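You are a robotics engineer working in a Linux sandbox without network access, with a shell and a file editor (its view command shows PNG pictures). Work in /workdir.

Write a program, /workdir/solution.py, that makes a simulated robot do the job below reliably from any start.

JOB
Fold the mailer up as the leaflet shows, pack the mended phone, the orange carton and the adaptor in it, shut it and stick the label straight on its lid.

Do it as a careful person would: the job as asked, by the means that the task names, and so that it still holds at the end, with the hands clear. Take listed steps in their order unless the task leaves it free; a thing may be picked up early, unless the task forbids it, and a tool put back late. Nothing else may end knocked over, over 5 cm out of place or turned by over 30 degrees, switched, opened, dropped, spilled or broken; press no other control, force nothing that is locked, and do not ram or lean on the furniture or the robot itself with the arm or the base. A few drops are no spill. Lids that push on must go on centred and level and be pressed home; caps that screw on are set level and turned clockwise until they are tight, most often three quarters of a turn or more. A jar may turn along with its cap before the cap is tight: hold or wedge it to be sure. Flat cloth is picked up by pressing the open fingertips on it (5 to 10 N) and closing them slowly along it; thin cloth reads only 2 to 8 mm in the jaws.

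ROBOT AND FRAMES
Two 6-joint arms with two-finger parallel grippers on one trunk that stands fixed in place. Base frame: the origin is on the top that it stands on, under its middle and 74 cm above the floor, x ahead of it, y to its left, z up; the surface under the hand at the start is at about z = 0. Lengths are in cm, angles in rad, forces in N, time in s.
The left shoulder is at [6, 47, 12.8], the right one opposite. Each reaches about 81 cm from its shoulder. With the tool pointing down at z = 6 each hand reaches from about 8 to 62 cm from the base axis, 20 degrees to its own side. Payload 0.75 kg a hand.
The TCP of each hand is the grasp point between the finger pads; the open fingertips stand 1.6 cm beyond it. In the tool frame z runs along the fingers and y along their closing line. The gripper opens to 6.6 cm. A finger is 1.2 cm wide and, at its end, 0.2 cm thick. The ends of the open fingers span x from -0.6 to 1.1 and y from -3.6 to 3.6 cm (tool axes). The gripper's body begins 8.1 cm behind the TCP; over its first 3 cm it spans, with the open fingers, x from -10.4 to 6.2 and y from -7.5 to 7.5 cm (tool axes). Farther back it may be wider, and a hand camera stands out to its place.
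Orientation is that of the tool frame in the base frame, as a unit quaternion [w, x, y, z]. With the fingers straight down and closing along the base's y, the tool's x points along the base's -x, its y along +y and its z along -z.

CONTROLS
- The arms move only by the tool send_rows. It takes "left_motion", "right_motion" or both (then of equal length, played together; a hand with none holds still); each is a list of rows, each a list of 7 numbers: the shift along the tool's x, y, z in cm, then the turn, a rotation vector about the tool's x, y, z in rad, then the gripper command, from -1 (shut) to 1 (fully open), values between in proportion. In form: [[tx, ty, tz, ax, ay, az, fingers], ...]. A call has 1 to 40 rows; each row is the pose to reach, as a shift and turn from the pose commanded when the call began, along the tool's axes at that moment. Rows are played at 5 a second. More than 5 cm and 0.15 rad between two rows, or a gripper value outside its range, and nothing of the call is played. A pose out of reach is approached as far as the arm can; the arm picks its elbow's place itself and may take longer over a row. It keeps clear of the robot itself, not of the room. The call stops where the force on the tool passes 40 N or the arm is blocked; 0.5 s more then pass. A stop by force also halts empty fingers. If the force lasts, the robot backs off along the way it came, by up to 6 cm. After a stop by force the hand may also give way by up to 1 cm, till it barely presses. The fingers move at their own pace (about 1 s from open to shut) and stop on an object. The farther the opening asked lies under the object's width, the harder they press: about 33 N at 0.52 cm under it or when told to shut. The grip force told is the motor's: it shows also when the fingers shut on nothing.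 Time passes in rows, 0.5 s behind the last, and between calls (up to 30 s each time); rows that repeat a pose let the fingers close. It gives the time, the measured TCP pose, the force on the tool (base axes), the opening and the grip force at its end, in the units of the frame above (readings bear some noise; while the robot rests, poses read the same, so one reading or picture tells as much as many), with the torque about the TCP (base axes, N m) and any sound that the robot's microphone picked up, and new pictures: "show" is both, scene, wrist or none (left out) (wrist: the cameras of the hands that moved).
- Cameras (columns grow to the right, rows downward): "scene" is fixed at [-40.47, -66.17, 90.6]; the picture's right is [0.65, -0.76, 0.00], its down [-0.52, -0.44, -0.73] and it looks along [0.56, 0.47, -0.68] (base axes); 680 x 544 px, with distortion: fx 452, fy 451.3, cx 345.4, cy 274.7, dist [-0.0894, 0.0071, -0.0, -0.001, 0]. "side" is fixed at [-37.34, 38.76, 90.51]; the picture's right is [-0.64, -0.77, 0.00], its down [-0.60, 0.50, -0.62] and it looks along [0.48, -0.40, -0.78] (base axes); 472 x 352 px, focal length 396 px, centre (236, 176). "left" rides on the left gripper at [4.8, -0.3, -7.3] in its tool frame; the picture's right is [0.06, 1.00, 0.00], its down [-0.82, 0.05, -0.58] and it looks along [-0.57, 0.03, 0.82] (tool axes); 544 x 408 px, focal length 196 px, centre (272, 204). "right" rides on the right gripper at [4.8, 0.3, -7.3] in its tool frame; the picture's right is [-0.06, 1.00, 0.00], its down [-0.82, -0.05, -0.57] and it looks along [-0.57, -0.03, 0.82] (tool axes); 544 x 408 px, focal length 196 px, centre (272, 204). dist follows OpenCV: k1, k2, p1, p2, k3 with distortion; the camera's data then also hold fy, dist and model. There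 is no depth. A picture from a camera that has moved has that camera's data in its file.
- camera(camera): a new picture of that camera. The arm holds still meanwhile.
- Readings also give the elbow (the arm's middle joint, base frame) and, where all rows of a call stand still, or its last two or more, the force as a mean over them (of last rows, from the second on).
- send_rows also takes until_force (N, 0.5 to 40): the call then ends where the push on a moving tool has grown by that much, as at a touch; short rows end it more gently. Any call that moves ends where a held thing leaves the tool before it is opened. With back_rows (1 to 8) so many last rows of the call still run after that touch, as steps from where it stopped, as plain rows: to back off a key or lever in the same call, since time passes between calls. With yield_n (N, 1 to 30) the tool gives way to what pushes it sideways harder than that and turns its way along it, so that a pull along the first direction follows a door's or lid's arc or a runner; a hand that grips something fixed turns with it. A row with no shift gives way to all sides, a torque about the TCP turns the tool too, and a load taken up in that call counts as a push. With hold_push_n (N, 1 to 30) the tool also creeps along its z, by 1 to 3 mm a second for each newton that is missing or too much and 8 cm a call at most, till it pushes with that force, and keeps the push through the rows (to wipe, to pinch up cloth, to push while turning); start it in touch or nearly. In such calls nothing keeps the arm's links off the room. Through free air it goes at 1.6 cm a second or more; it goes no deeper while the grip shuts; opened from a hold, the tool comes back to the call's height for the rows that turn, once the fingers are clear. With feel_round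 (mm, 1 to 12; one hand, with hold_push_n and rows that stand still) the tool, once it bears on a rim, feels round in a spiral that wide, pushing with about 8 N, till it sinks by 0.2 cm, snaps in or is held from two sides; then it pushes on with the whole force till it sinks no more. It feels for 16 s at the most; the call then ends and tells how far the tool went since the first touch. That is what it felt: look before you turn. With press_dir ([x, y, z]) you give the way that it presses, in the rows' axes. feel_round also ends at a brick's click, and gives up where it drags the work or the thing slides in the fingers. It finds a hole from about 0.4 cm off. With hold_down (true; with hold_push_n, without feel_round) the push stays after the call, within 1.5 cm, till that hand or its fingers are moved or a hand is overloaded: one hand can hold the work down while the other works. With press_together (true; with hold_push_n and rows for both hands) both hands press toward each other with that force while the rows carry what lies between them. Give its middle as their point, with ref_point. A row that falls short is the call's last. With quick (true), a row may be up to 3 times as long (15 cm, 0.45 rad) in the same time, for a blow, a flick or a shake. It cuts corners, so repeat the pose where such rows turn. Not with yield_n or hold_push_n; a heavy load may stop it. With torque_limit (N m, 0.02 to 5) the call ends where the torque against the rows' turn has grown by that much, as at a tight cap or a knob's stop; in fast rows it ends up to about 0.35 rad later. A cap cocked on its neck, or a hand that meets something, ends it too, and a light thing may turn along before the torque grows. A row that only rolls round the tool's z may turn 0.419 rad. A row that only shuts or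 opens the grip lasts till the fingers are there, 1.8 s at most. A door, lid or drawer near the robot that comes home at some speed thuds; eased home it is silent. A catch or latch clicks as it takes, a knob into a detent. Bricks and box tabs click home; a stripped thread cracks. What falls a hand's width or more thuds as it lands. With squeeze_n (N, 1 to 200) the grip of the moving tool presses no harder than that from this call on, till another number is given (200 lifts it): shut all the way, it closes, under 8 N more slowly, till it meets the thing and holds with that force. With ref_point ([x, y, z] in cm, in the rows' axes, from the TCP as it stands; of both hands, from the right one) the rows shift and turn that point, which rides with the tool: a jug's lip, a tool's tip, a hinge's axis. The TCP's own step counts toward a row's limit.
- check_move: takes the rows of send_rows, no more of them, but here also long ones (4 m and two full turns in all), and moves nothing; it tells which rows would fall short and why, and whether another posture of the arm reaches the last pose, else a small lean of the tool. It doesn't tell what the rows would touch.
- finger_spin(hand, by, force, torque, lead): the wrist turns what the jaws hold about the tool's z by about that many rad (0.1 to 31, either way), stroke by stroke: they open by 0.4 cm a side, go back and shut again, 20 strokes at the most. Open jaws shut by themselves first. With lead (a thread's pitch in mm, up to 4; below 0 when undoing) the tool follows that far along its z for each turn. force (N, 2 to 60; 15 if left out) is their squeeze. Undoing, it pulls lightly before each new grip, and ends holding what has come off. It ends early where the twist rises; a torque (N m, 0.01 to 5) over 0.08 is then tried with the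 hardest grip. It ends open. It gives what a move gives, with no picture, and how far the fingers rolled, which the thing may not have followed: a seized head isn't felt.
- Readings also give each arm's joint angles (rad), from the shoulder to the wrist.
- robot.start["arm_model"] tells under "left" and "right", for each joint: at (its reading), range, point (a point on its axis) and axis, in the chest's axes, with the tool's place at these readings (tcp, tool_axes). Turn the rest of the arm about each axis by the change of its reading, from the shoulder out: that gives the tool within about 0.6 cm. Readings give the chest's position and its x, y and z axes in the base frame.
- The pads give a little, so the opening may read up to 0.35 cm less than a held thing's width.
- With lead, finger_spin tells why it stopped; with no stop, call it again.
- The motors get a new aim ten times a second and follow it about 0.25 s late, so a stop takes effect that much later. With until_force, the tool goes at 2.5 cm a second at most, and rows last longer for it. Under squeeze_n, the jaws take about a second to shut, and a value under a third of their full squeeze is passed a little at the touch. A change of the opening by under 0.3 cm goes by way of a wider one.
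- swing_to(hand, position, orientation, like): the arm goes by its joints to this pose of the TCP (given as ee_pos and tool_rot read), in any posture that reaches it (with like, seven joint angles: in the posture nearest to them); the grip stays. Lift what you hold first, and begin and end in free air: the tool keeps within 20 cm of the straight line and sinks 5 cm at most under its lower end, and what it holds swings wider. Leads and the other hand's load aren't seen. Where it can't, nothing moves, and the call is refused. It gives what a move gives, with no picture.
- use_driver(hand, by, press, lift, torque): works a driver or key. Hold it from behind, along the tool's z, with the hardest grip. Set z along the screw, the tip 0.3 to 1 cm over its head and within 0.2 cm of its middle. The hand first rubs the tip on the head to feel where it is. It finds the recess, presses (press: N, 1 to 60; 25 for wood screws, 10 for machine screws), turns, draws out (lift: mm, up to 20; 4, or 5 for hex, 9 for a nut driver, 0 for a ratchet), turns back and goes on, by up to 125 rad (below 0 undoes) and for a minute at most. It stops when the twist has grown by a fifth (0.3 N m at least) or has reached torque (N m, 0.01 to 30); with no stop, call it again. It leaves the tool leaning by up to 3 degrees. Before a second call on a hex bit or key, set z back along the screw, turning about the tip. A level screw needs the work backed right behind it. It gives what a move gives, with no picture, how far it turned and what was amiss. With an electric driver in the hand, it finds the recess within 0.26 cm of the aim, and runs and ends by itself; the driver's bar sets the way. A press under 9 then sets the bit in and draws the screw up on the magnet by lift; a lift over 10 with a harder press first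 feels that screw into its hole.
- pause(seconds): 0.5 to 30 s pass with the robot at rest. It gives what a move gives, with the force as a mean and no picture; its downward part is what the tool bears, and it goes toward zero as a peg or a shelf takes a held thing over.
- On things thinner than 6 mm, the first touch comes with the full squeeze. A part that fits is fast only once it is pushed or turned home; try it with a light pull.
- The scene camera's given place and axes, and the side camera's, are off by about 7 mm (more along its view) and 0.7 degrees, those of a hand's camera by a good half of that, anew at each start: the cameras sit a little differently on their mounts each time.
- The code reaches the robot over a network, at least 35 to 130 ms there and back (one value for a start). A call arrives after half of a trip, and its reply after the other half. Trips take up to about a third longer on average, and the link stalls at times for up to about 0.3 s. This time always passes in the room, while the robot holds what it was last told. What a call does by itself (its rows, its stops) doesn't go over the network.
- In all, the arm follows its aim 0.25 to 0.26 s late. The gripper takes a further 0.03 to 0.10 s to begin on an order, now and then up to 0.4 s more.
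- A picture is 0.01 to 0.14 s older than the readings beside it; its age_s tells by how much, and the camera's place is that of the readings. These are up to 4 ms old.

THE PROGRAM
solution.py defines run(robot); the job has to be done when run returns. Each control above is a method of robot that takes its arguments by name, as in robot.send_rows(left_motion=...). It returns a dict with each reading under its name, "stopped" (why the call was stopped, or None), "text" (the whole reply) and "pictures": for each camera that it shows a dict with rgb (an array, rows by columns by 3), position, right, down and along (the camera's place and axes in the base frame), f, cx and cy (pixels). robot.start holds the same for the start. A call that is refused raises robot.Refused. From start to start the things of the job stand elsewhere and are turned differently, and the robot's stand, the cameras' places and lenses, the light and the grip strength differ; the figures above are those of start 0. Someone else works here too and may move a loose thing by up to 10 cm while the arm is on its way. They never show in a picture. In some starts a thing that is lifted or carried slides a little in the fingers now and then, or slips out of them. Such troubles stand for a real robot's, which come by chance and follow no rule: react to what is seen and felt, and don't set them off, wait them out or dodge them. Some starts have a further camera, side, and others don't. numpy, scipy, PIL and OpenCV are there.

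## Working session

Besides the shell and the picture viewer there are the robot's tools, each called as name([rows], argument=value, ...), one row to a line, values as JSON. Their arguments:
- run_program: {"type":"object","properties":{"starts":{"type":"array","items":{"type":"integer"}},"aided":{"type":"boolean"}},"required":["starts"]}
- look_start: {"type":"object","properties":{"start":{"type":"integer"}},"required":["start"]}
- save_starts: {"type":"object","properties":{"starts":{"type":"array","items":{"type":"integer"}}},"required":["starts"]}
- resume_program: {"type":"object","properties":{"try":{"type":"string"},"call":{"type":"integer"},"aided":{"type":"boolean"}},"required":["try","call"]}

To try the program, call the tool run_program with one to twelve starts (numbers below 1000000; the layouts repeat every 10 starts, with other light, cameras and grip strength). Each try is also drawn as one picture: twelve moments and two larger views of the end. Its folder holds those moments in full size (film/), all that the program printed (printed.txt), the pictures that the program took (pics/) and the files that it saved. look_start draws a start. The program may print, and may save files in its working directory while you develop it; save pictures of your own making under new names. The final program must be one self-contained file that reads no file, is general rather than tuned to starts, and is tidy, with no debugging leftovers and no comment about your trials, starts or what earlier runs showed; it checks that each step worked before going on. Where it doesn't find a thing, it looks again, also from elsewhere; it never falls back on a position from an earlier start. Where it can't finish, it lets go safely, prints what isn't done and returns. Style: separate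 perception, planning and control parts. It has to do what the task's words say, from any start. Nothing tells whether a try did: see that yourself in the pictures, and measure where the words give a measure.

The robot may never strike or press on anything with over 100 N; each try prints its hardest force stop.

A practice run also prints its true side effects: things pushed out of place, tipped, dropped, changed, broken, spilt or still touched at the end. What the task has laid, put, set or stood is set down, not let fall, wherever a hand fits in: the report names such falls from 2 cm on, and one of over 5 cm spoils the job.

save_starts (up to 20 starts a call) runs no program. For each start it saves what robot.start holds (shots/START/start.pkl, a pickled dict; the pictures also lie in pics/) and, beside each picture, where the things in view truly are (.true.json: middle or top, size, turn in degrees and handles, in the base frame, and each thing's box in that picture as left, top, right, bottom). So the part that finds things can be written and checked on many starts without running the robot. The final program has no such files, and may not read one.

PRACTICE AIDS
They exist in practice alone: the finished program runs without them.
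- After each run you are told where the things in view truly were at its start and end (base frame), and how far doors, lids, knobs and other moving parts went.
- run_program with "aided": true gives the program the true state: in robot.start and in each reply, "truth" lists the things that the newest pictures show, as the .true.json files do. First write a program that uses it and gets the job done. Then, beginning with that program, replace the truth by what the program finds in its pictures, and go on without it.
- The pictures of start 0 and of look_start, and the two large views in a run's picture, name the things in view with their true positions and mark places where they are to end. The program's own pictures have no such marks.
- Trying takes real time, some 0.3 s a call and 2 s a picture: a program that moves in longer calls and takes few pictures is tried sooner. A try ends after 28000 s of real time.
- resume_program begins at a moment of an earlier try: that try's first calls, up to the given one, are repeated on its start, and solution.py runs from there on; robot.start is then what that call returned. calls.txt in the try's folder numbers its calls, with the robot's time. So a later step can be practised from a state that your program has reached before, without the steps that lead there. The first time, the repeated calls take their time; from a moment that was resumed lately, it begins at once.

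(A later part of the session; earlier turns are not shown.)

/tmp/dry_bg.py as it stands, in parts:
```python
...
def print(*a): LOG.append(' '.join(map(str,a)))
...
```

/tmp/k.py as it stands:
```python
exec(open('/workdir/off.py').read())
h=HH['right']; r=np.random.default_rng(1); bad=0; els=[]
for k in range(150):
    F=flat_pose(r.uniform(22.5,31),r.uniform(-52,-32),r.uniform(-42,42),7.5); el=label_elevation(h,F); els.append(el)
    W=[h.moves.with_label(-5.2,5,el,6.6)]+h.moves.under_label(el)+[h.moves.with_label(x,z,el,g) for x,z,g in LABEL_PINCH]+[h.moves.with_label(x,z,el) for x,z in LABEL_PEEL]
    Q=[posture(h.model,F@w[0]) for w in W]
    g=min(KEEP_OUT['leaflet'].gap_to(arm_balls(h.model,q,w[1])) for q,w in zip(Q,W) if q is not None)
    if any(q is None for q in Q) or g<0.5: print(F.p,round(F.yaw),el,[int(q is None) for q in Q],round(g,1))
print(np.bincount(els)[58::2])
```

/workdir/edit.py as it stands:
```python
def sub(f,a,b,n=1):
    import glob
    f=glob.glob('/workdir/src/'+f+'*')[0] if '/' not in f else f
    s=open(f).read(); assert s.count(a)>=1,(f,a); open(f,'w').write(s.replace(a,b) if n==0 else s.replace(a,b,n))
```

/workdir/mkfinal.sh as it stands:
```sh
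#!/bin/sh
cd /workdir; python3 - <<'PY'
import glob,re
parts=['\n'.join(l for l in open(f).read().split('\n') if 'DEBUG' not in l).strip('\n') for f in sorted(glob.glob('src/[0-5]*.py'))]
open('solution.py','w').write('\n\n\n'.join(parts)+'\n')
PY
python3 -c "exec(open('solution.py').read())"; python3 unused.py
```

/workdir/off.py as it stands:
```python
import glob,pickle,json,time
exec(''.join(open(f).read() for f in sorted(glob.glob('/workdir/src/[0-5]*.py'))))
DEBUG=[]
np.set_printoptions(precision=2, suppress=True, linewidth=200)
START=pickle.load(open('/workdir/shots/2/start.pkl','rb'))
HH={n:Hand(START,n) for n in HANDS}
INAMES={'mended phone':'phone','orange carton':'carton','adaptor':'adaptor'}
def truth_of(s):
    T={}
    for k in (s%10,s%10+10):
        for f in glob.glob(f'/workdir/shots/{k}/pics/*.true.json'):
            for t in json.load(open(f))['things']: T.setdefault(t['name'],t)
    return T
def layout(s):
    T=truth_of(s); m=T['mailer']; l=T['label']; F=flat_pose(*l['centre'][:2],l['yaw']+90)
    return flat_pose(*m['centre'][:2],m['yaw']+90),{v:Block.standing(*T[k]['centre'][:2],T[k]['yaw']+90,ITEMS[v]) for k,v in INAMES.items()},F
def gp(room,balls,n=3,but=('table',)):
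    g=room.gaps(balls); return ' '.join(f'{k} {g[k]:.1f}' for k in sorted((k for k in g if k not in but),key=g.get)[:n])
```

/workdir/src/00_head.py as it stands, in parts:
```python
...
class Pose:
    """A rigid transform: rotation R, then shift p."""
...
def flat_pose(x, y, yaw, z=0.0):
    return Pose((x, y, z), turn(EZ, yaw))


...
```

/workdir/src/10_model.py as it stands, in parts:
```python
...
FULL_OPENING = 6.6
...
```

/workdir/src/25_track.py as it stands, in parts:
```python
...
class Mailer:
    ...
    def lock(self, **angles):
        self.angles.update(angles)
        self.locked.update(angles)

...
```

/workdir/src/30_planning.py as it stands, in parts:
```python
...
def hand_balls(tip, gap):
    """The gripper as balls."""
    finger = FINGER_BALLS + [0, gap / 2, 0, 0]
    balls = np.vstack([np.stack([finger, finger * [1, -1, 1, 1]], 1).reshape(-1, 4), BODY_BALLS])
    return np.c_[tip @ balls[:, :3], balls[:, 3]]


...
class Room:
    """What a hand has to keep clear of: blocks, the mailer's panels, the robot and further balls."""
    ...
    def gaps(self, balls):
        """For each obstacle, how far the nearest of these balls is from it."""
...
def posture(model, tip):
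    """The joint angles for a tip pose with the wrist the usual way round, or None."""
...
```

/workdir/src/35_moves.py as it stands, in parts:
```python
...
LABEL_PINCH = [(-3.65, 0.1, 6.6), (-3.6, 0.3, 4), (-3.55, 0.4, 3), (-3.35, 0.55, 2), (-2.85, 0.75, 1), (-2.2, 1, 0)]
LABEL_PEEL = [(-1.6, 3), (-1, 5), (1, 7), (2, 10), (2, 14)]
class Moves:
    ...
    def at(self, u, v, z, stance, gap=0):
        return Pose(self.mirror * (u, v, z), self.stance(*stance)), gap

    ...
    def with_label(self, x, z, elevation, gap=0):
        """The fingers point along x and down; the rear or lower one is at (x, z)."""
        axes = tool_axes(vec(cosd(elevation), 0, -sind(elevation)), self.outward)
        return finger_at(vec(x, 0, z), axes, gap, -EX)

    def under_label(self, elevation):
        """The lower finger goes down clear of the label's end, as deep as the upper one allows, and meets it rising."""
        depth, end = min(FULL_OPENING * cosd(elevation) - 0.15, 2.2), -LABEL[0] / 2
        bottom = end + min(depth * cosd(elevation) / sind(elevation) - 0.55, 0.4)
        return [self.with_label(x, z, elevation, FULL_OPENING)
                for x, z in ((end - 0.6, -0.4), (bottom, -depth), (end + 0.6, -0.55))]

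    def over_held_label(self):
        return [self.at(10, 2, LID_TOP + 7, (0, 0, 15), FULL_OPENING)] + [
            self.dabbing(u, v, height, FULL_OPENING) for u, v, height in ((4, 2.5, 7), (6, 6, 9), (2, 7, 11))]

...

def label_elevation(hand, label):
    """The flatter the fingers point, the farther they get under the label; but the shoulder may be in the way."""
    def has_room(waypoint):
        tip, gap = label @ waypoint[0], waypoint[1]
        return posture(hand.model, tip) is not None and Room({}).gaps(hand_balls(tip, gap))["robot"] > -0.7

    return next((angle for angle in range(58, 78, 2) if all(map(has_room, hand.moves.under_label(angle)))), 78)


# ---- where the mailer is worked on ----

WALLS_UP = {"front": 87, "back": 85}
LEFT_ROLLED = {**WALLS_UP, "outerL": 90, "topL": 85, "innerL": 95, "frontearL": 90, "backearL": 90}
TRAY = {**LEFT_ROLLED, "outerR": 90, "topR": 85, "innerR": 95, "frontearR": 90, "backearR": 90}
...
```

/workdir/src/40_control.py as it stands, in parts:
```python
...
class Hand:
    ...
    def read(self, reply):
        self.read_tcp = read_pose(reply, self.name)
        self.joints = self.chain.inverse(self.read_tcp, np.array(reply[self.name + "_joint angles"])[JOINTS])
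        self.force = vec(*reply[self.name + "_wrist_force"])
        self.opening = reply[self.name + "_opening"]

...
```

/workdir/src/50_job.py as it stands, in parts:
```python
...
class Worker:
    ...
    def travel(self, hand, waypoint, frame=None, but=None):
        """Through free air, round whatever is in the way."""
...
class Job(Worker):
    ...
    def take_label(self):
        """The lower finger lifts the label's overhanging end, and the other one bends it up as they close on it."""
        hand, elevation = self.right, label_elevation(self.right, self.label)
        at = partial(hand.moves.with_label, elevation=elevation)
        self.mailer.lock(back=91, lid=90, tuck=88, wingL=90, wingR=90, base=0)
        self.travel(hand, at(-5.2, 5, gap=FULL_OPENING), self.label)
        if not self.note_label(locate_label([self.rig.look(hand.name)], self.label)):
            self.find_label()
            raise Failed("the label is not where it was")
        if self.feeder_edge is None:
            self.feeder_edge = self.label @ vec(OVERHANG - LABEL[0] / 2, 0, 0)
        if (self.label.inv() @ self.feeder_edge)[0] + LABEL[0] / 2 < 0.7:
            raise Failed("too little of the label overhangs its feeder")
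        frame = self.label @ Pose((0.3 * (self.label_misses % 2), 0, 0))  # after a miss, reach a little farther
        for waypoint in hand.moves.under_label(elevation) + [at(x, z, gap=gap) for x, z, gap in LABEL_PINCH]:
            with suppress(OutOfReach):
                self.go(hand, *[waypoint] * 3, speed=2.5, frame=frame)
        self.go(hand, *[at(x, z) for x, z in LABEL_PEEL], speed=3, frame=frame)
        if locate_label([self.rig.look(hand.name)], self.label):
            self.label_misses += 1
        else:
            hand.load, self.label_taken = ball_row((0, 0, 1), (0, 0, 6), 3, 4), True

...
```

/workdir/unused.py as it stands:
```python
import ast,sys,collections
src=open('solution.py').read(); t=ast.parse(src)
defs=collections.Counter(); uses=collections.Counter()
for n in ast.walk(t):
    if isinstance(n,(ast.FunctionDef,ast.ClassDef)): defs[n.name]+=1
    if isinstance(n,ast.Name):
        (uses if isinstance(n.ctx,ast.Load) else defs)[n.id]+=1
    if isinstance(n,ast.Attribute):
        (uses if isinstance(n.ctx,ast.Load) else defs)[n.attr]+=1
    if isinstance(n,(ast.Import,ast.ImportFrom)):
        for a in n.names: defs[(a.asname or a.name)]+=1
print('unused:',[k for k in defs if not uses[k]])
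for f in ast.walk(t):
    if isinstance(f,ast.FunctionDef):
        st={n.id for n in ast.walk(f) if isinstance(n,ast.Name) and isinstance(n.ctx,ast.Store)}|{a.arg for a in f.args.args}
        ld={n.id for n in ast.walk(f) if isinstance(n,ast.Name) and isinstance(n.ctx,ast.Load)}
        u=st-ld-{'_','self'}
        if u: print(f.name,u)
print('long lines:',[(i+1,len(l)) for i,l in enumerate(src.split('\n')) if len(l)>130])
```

```bash
cd /workdir && cat > /tmp/k2.py <<'EOF'
exec(open('/workdir/off.py').read())
h=HH['right']
print(h.model.chain.limits)
for F in (flat_pose(26,-52,40,7.5),flat_pose(26.4,-45.7,21,7.5),flat_pose(26.3,-40.2,27,7.5),flat_pose(23.8,-50.4,13,7.5)):
  print(F.p,F.yaw)
  for el in range(58,80,4):
    W=[h.moves.with_label(-5.2,5,el,6.6)]+h.moves.under_label(el)+[h.moves.with_label(x,z,el,g) for x,z,g in LABEL_PINCH]+[h.moves.with_label(x,z,el) for x,z in LABEL_PEEL]
    Q=[posture(h.model,F@w[0]) for w in W]
    print(el,[None if q is None else (float(round(q[3],2)),float(round(q[5],2))) for q in Q][::2])
EOF
python3 /tmp/k2.py; grep -n "def go" -A45 src/50_job.py; grep -n "def solve\|def path_to\|def joint_path\|OutOfReach" src/*.py
```

```text
[[-3.05  3.05]
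 [-1.82  1.22]
 [ 0.03  3.11]
 [-3.05  3.05]
 [-1.83  2.2 ]
 [-3.05  3.05]]
[ 26.  -52.    7.5] 40.0
58 [(0.57, 2.9), (0.64, 2.77), (0.61, 2.86), (0.61, 2.77), (0.61, 2.76), (0.59, 2.85), None, None]
62 [(0.5, 3.0), (0.57, 2.89), (0.54, 2.97), (0.54, 2.89), (0.54, 2.87), (0.53, 2.96), None, (0.48, -2.93)]
66 [None, None, None, (0.47, 3.0), (0.47, 2.99), None, (0.42, -3.0), (0.4, -2.85)]
70 [None, None, None, None, None, None, (0.35, -2.9), (0.32, -2.76)]
74 [(0.28, -2.97), None, (0.3, -2.95), None, None, (0.29, -2.98), (0.27, -2.8), (0.25, -2.69)]
78 [(0.21, -2.86), (0.23, -2.9), (0.22, -2.83), (0.22, -2.92), (0.22, -2.93), (0.21, -2.87), (0.19, -2.71), (0.18, -2.61)]
[ 26.4 -45.7   7.5] 21.0
58 [(0.43, -2.48), (0.5, -2.57), (0.45, -2.47), (0.49, -2.59), (0.49, -2.6), (0.45, -2.49), (0.35, -2.27), (0.29, -2.15)]
62 [(0.34, -2.35), (0.39, -2.42), (0.35, -2.34), (0.38, -2.43), (0.39, -2.45), (0.35, -2.36), (0.27, -2.18), (0.23, -2.08)]
66 [(0.25, -2.24), (0.3, -2.29), (0.26, -2.23), (0.29, -2.31), (0.29, -2.32), (0.26, -2.25), (0.21, -2.1), (0.18, -2.02)]
70 [(0.19, -2.15), (0.22, -2.19), (0.19, -2.13), (0.21, -2.2), (0.22, -2.21), (0.19, -2.16), (0.16, -2.04), (0.13, -1.98)]
74 [(0.13, -2.08), (0.15, -2.1), (0.14, -2.06), (0.15, -2.11), (0.15, -2.12), (0.14, -2.08), (0.11, -1.99), (0.1, -1.94)]
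78 [(0.09, -2.02), (0.1, -2.03), (0.09, -2.0), (0.1, -2.04), (0.1, -2.05), (0.09, -2.02), (0.08, -1.94), (0.07, -1.91)]
[ 26.3 -40.2   7.5] 26.999999999999996
58 [(0.23, -2.02), (0.28, -2.08), (0.24, -2.02), (0.27, -2.09), (0.28, -2.1), (0.24, -2.03), (0.18, -1.91), (0.14, -1.84)]
62 [(0.17, -1.95), (0.21, -1.99), (0.18, -1.94), (0.2, -1.99), (0.21, -2.0), (0.18, -1.95), (0.13, -1.86), (0.11, -1.81)]
66 [(0.13, -1.89), (0.15, -1.92), (0.13, -1.88), (0.15, -1.92), (0.15, -1.93), (0.13, -1.89), (0.1, -1.82), (0.08, -1.78)]
70 [(0.09, -1.84), (0.11, -1.86), (0.1, -1.84), (0.11, -1.87), (0.11, -1.87), (0.1, -1.85), (0.07, -1.79), (0.06, -1.76)]
74 [(0.06, -1.81), (0.07, -1.82), (0.07, -1.8), (0.07, -1.82), (0.07, -1.83), (0.07, -1.81), (0.05, -1.77), (0.05, -1.74)]
78 [(0.04, -1.78), (0.05, -1.79), (0.04, -1.77), (0.05, -1.79), (0.05, -1.79), (0.04, -1.78), (0.04, -1.74), (0.03, -1.73)]
[ 23.8 -50.4   7.5] 13.0
58 [(0.53, -2.84), (0.58, -2.91), (0.54, -2.8), (0.57, -2.95), (0.57, -2.97), (0.54, -2.84), (0.46, -2.55), (0.4, -2.38)]
62 [(0.43, -2.68), (0.48, -2.73), (0.44, -2.64), (0.47, -2.78), (0.47, -2.79), (0.44, -2.68), (0.36, -2.43), (0.32, -2.29)]
66 [(0.34, -2.53), (0.38, -2.57), (0.34, -2.49), (0.37, -2.61), (0.37, -2.63), (0.35, -2.53), (0.28, -2.32), (0.25, -2.21)]
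70 [(0.26, -2.4), (0.28, -2.43), (0.26, -2.37), (0.28, -2.47), (0.28, -2.48), (0.26, -2.4), (0.21, -2.23), (0.19, -2.14)]
74 [(0.18, -2.3), (0.2, -2.32), (0.18, -2.26), (0.2, -2.34), (0.2, -2.36), (0.19, -2.3), (0.15, -2.15), (0.14, -2.08)]
78 [(0.12, -2.21), (0.14, -2.22), (0.12, -2.17), (0.14, -2.24), (0.14, -2.25), (0.13, -2.2), (0.1, -2.09), (0.09, -2.04)]
45:    def go(self, hand, *waypoints, speed=8.0, frame=None):
46-        """Straight through waypoints, which are in the mailer's frame unless another is given."""
47-        frame = frame or self.mailer.pose
48-        self.rig.play({hand: hand.line([(frame @ pose, gap) for pose, gap in waypoints], speed)})
49-
50-    def travel(self, hand, waypoint, frame=None, but=None):
51-        """Through free air, round whatever is in the way."""
52-        tip, gap = (frame or self.mailer.pose) @ waypoint[0], waypoint[1]
53-        joints = posture(hand.model, tip)
54-        route = joints is not None and plan_route(hand.model, hand.wanted, joints, max(gap, hand.opening),
55-                                                  self.room(hand, but), hand.load)
56-        if not route:
57-            raise OutOfReach(f"the {hand.name} hand has no way to {tip.p.round(1)}")
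58-        self.rig.play({hand: hand.through(route, gap, 22)})
59-        if np.linalg.norm(hand.tip.p - tip.p) > 0.6:
60-            self.rig.swing(hand, tip)
61-
62-    def stay(self, hand, gap=None, push=None, rows=2):
63-        """Changes the opening or the force with which the hand pushes, without moving it."""
64-        hand.push = hand.push if push is None else push
65-        self.go(hand, *[(hand.goal, hand.gap if gap is None else gap)] * rows, frame=BASE_FRAME)
66-
67-    def draw_back(self, hand, distance, rise=0.0):
68-        """Stops pushing, rises a little and backs away along the fingers."""
69-        hand.push = np.zeros(3)
70-        start = raised((hand.goal, hand.gap), rise)
71-        self.go(hand, start, backed(start, distance), speed=12, frame=BASE_FRAME)
72-
73-    def park(self, hand):
74-        pose, gap = hand.moves.parked()
75-        self.travel(hand, (pose, 0 if len(hand.load) else gap), BASE_FRAME)
76-
77-    # -- holding the mailer --
78-
79-    def press(self, hand, waypoint, force=12):
80-        """Sets the fingertips on a spot and keeps pushing down."""
81-        pose, gap = waypoint
82-        corner = np.abs(pose.R[2, :2]) @ (FINGER_HALF_WIDTH, FINGER_END + gap / 2)
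83-        self.travel(hand, backed(raised(waypoint, 1.8 + self.angle("base") / 4), 1.8))
84-        self.go(hand, raised(waypoint, corner + 0.5), speed=15)
85-        self.go(hand, raised(waypoint, corner - 0.15), speed=3)
86-        self.stay(hand, push=-force * EZ)
87-
88-    def hold_wall(self, hand):
89-        """This hand pinches the front wall and holds it upright; then the other one lets go."""
90-        if self.holder is hand and not hand.pinches_card():
src/00_head.py:23:class OutOfReach(Failed):
src/20_vision.py:267:    def solve(self):
src/40_control.py:65:    def solve(self, tip, seed):
src/40_control.py:188:            self.give_in("a pose was out of reach", OutOfReach)
src/50_job.py:57:            raise OutOfReach(f"the {hand.name} hand has no way to {tip.p.round(1)}")
src/50_job.py:252:            with suppress(OutOfReach):
src/50_job.py:696:            with suppress(OutOfReach):
```

```bash
cd /workdir && python3 - <<'EOF'
exec(open('/workdir/edit.py').read())
s=open('src/35_moves.py').read()
a=s.index('def label_elevation'); b=s.index('# ---- where the mailer is worked on')
new='''def label_elevation(hand, label):
    """The flatter the fingers point, the farther they get under the label; the shoulder and the wrist set limits."""
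    def suits(elevation):
        reach = hand.moves.under_label(elevation)
        peel = [hand.moves.with_label(x, z, elevation) for x, z in LABEL_PEEL]
        postures = [posture(hand.model, label @ tip) for tip, _ in reach + peel]
        return (all(joints is not None for joints in postures) and np.ptp(postures, axis=0).max() < 2
                and all(Room({}).gaps(hand_balls(label @ tip, gap))["robot"] > -0.7 for tip, gap in reach))

    return next(filter(suits, range(58, 78, 2)), 78)


'''
open('src/35_moves.py','w').write(s[:a]+new+s[b:])
EOF
python3 - <<'EOF'
exec(open('/workdir/off.py').read())
for s in range(10):
    P,it,F=layout(s); print(s,F.p.round(1),round(F.yaw),label_elevation(HH['right'],F@Pose((0,0,7.5))))
EOF
python3 /tmp/k.py; head -20 off.py
```

```text
0 [ 29.2 -42.6   0. ] -37 58
1 [ 26.1 -48.7   0. ] -8 72
2 [ 24.  -46.6   0. ] 12 78
3 [ 26.4 -45.7   0. ] 21 68
4 [ 29.4 -33.5   0. ] 0 58
5 [ 26.9 -36.3   0. ] -9 58
6 [ 27.7 -48.2   0. ] -34 58
7 [ 24.1 -40.2   0. ] 8 76
8 [ 23.8 -50.4   0. ] 13 76
9 [ 26.3 -40.2   0. ] 27 66
[ 24.85 -48.79   7.5 ] 39 70 [0, 0, 0, 0, 0, 0, 0, 1, 1, 0, 0, 0, 0, 0, 0] 12.8
[ 26.14 -49.55   7.5 ] 39 70 [0, 0, 0, 0, 0, 0, 0, 1, 1, 0, 0, 0, 0, 0, 0] 11.7
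[ 25.91 -44.98   7.5 ] 40 62 [0, 0, 0, 0, 0, 0, 0, 1, 1, 0, 0, 0, 0, 0, 0] 12.5
[86  5  6  5  7  5  3  3  4  4 22]
import glob,pickle,json,time
exec(''.join(open(f).read() for f in sorted(glob.glob('/workdir/src/[0-5]*.py'))))
DEBUG=[]
np.set_printoptions(precision=2, suppress=True, linewidth=200)
START=pickle.load(open('/workdir/shots/2/start.pkl','rb'))
HH={n:Hand(START,n) for n in HANDS}
INAMES={'mended phone':'phone','orange carton':'carton','adaptor':'adaptor'}
def truth_of(s):
    T={}
    for k in (s%10,s%10+10):
        for f in glob.glob(f'/workdir/shots/{k}/pics/*.true.json'):
            for t in json.load(open(f))['things']: T.setdefault(t['name'],t)
    return T
def layout(s):
    T=truth_of(s); m=T['mailer']; l=T['label']; F=flat_pose(*l['centre'][:2],l['yaw']+90)
    return flat_pose(*m['centre'][:2],m['yaw']+90),{v:Block.standing(*T[k]['centre'][:2],T[k]['yaw']+90,ITEMS[v]) for k,v in INAMES.items()},F
def gp(room,balls,n=3,but=('table',)):
    g=room.gaps(balls); return ' '.join(f'{k} {g[k]:.1f}' for k in sorted((k for k in g if k not in but),key=g.get)[:n])
```

```bash
cd /workdir && python3 - <<'EOF'
exec(open('/workdir/edit.py').read())
sub('35','''        reach = hand.moves.under_label(elevation)
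        peel = [hand.moves.with_label(x, z, elevation) for x, z in LABEL_PEEL]
        postures = [posture(hand.model, label @ tip) for tip, _ in reach + peel]
''','''        reach = hand.moves.under_label(elevation)
        rest = hand.moves.pinching_label(elevation) + hand.moves.peeling_label(elevation)
        postures = [posture(hand.model, label @ tip) for tip, _ in reach + rest]
''')
sub('35','''    def over_held_label(self):''','''    def pinching_label(self, elevation):
        return [self.with_label(x, z, elevation, gap) for x, z, gap in LABEL_PINCH]

    def peeling_label(self, elevation):
        return [self.with_label(x, z, elevation) for x, z in LABEL_PEEL]

    def over_held_label(self):''')
sub('50','''        at = partial(hand.moves.with_label, elevation=elevation)
        self.mailer.lock(back=91, lid=90, tuck=88, wingL=90, wingR=90, base=0)
        self.travel(hand, at(-5.2, 5, gap=FULL_OPENING), self.label)''','''        self.mailer.lock(back=91, lid=90, tuck=88, wingL=90, wingR=90, base=0)
        self.travel(hand, hand.moves.with_label(-5.2, 5, elevation, FULL_OPENING), self.label)''')
sub('50','''hand.moves.under_label(elevation) + [at(x, z, gap=gap) for x, z, gap in LABEL_PINCH]:''','''hand.moves.under_label(elevation) + hand.moves.pinching_label(elevation):''')
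sub('50','''*[at(x, z) for x, z in LABEL_PEEL], speed=3''','''*hand.moves.peeling_label(elevation), speed=3''')
EOF
grep -n "partial" src/*.py | head; python3 - <<'EOF'
exec(open('/workdir/off.py').read())
print([label_elevation(HH['right'],layout(s)[2]@Pose((0,0,7.5))) for s in range(10)])
EOF
python3 /tmp/k.py
```

```text
src/00_head.py:8:from functools import cached_property, partial
src/50_job.py:122:            for move in (partial(self.stay, hand, gap, np.zeros(3)), partial(self.draw_back, hand, 5, 0.5),
src/50_job.py:123:                         partial(self.park, hand)):
src/50_job.py:147:            return [(f"turn the {hand.name} {wall} ear in", partial(self.fold_ear, hand, wall),
src/50_job.py:149:                (f"roll the {hand.name} side over", partial(self.roll_side, hand),
src/50_job.py:153:            return (f"fold the {hand.name} wing", partial(self.fold_wing, hand),
src/50_job.py:157:            return f"pack the {name}", partial(self.pack, name), lambda: name in self.packed
src/50_job.py:160:            return (f"bring the mailer to its place for the {phase}", partial(move, phase),
src/50_job.py:170:                *side(left), place("second side", partial(self.shift_mailer, left)), *side(right),
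src/50_job.py:173:                place("packing", partial(self.shift_mailer, right)),
[58, 72, 78, 68, 58, 58, 58, 76, 76, 66]
[86  5  5  6  7  5  1  5  4  4 22]
```

```bash
cd /workdir && (python3 dry.py 0 5 > /tmp/d1.txt 2>&1 & python3 dry.py 21 26 > /tmp/d2.txt 2>&1; wait); cut -c1-260 /tmp/d1.txt /tmp/d2.txt
```

```text
0 OK M [14. -9.] -5 F [ 29. -43.] -37 ['ad'] 14s  || 
1 OK M [ 22. -13.] 22 F [ 26. -49.] -8 ['ca', 'ad'] 15s take the label/r-trunk -0.8 || 
2 OK M [20. -5.] -12 F [ 24. -47.] 12 ['ad', 'nudge-ca'] 16s take the label/r-trunk -1.3 || 
3 OK M [17. -6.] -11 F [ 26. -46.] 21 ['ad'] 15s take the label/r-trunk -0.7 || 
4 OK M [18. -6.] 0 F [ 29. -34.] 0 ['ph', 'ad', 'nudge-ca'] 17s  || 
21 OK M [23. -5.] 18 F [ 31. -48.] 30 ['ca', 'ad'] 15s  || 
22 OK M [ 18. -12.] -35 F [ 27. -45.] -24 ['ad'] 15s take the label/r-trunk -0.8 || 
23 OK M [19. -6.] -18 F [ 26. -52.] 40 ['ad', 'nudge-ca'] 16s  || 
24 OK M [ 21. -14.] -14 F [ 23. -43.] -4 ['ad'] 15s take the label/r-trunk -1.4 || 
25 OK M [25. -8.] -28 F [ 23. -43.] -41 ['ad'] 14s take the label/r-trunk 0.3 || 
```

```bash
cd /workdir && ./mkfinal.sh && cp solution.py final_v5.py && rm -rf src_v7 && cp -r src src_v7 && wc solution.py && diff final_v4.py final_v5.py
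```

```text
unused: ['run', '__matmul__', '_']
long lines: []
  2576  14876 124869 solution.py
1083c1083
<             "leaflet": Block(Pose((39, -50, 0), turn(EY, 30)) @ Pose((8, 0, 15)), (16, 51, 34))}
---
>             "leaflet": Block(Pose((37, -50, 0), turn(EY, 30)) @ Pose((8, 0, 15)), (16, 51, 34))}
1426a1427,1432
>     def pinching_label(self, elevation):
>         return [self.with_label(x, z, elevation, gap) for x, z, gap in LABEL_PINCH]
> 
>     def peeling_label(self, elevation):
>         return [self.with_label(x, z, elevation) for x, z in LABEL_PEEL]
> 
1436,1439c1442,1448
<     """The flatter the fingers point, the farther they get under the label; but the shoulder may be in the way."""
<     def has_room(waypoint):
<         tip, gap = label @ waypoint[0], waypoint[1]
<         return posture(hand.model, tip) is not None and Room({}).gaps(hand_balls(tip, gap))["robot"] > -0.7
---
>     """The flatter the fingers point, the farther they get under the label; the shoulder and the wrist set limits."""
>     def suits(elevation):
>         reach = hand.moves.under_label(elevation)
>         rest = hand.moves.pinching_label(elevation) + hand.moves.peeling_label(elevation)
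>         postures = [posture(hand.model, label @ tip) for tip, _ in reach + rest]
>         return (all(joints is not None for joints in postures) and np.ptp(postures, axis=0).max() < 2
>                 and all(Room({}).gaps(hand_balls(label @ tip, gap))["robot"] > -0.7 for tip, gap in reach))
1441c1450
<     return next((angle for angle in range(58, 78, 2) if all(map(has_room, hand.moves.under_label(angle)))), 78)
---
>     return next(filter(suits, range(58, 78, 2)), 78)
1474c1483
<     return {"walls": (flat_pose(24, -4, 0), {}, walls),
---
>     return {"walls": (flat_pose(23, -3, 0), {}, walls),
2223c2232
<         self.travel(hand, backed(round_ear(self.angle("back"), self.angle("backearR"), 3), 5))
---
>         self.travel(hand, backed(round_ear(self.angle("back"), self.angle("backearR"), 3), 4.2))
2231c2240
<                 backed(round_ear(88, -60, 3), 4.5), backed(round_ear(88, -30, 3), 6),
---
>                 backed(round_ear(88, -60, 3), 4), backed(round_ear(88, -30, 3), 6),
2483d2491
<         at = partial(hand.moves.with_label, elevation=elevation)
2485c2493
<         self.travel(hand, at(-5.2, 5, gap=FULL_OPENING), self.label)
---
>         self.travel(hand, hand.moves.with_label(-5.2, 5, elevation, FULL_OPENING), self.label)
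2494c2502
<         for waypoint in hand.moves.under_label(elevation) + [at(x, z, gap=gap) for x, z, gap in LABEL_PINCH]:
---
>         for waypoint in hand.moves.under_label(elevation) + hand.moves.pinching_label(elevation):
2497c2505
<         self.go(hand, *[at(x, z) for x, z in LABEL_PEEL], speed=3, frame=frame)
---
>         self.go(hand, *hand.moves.peeling_label(elevation), speed=3, frame=frame)
```

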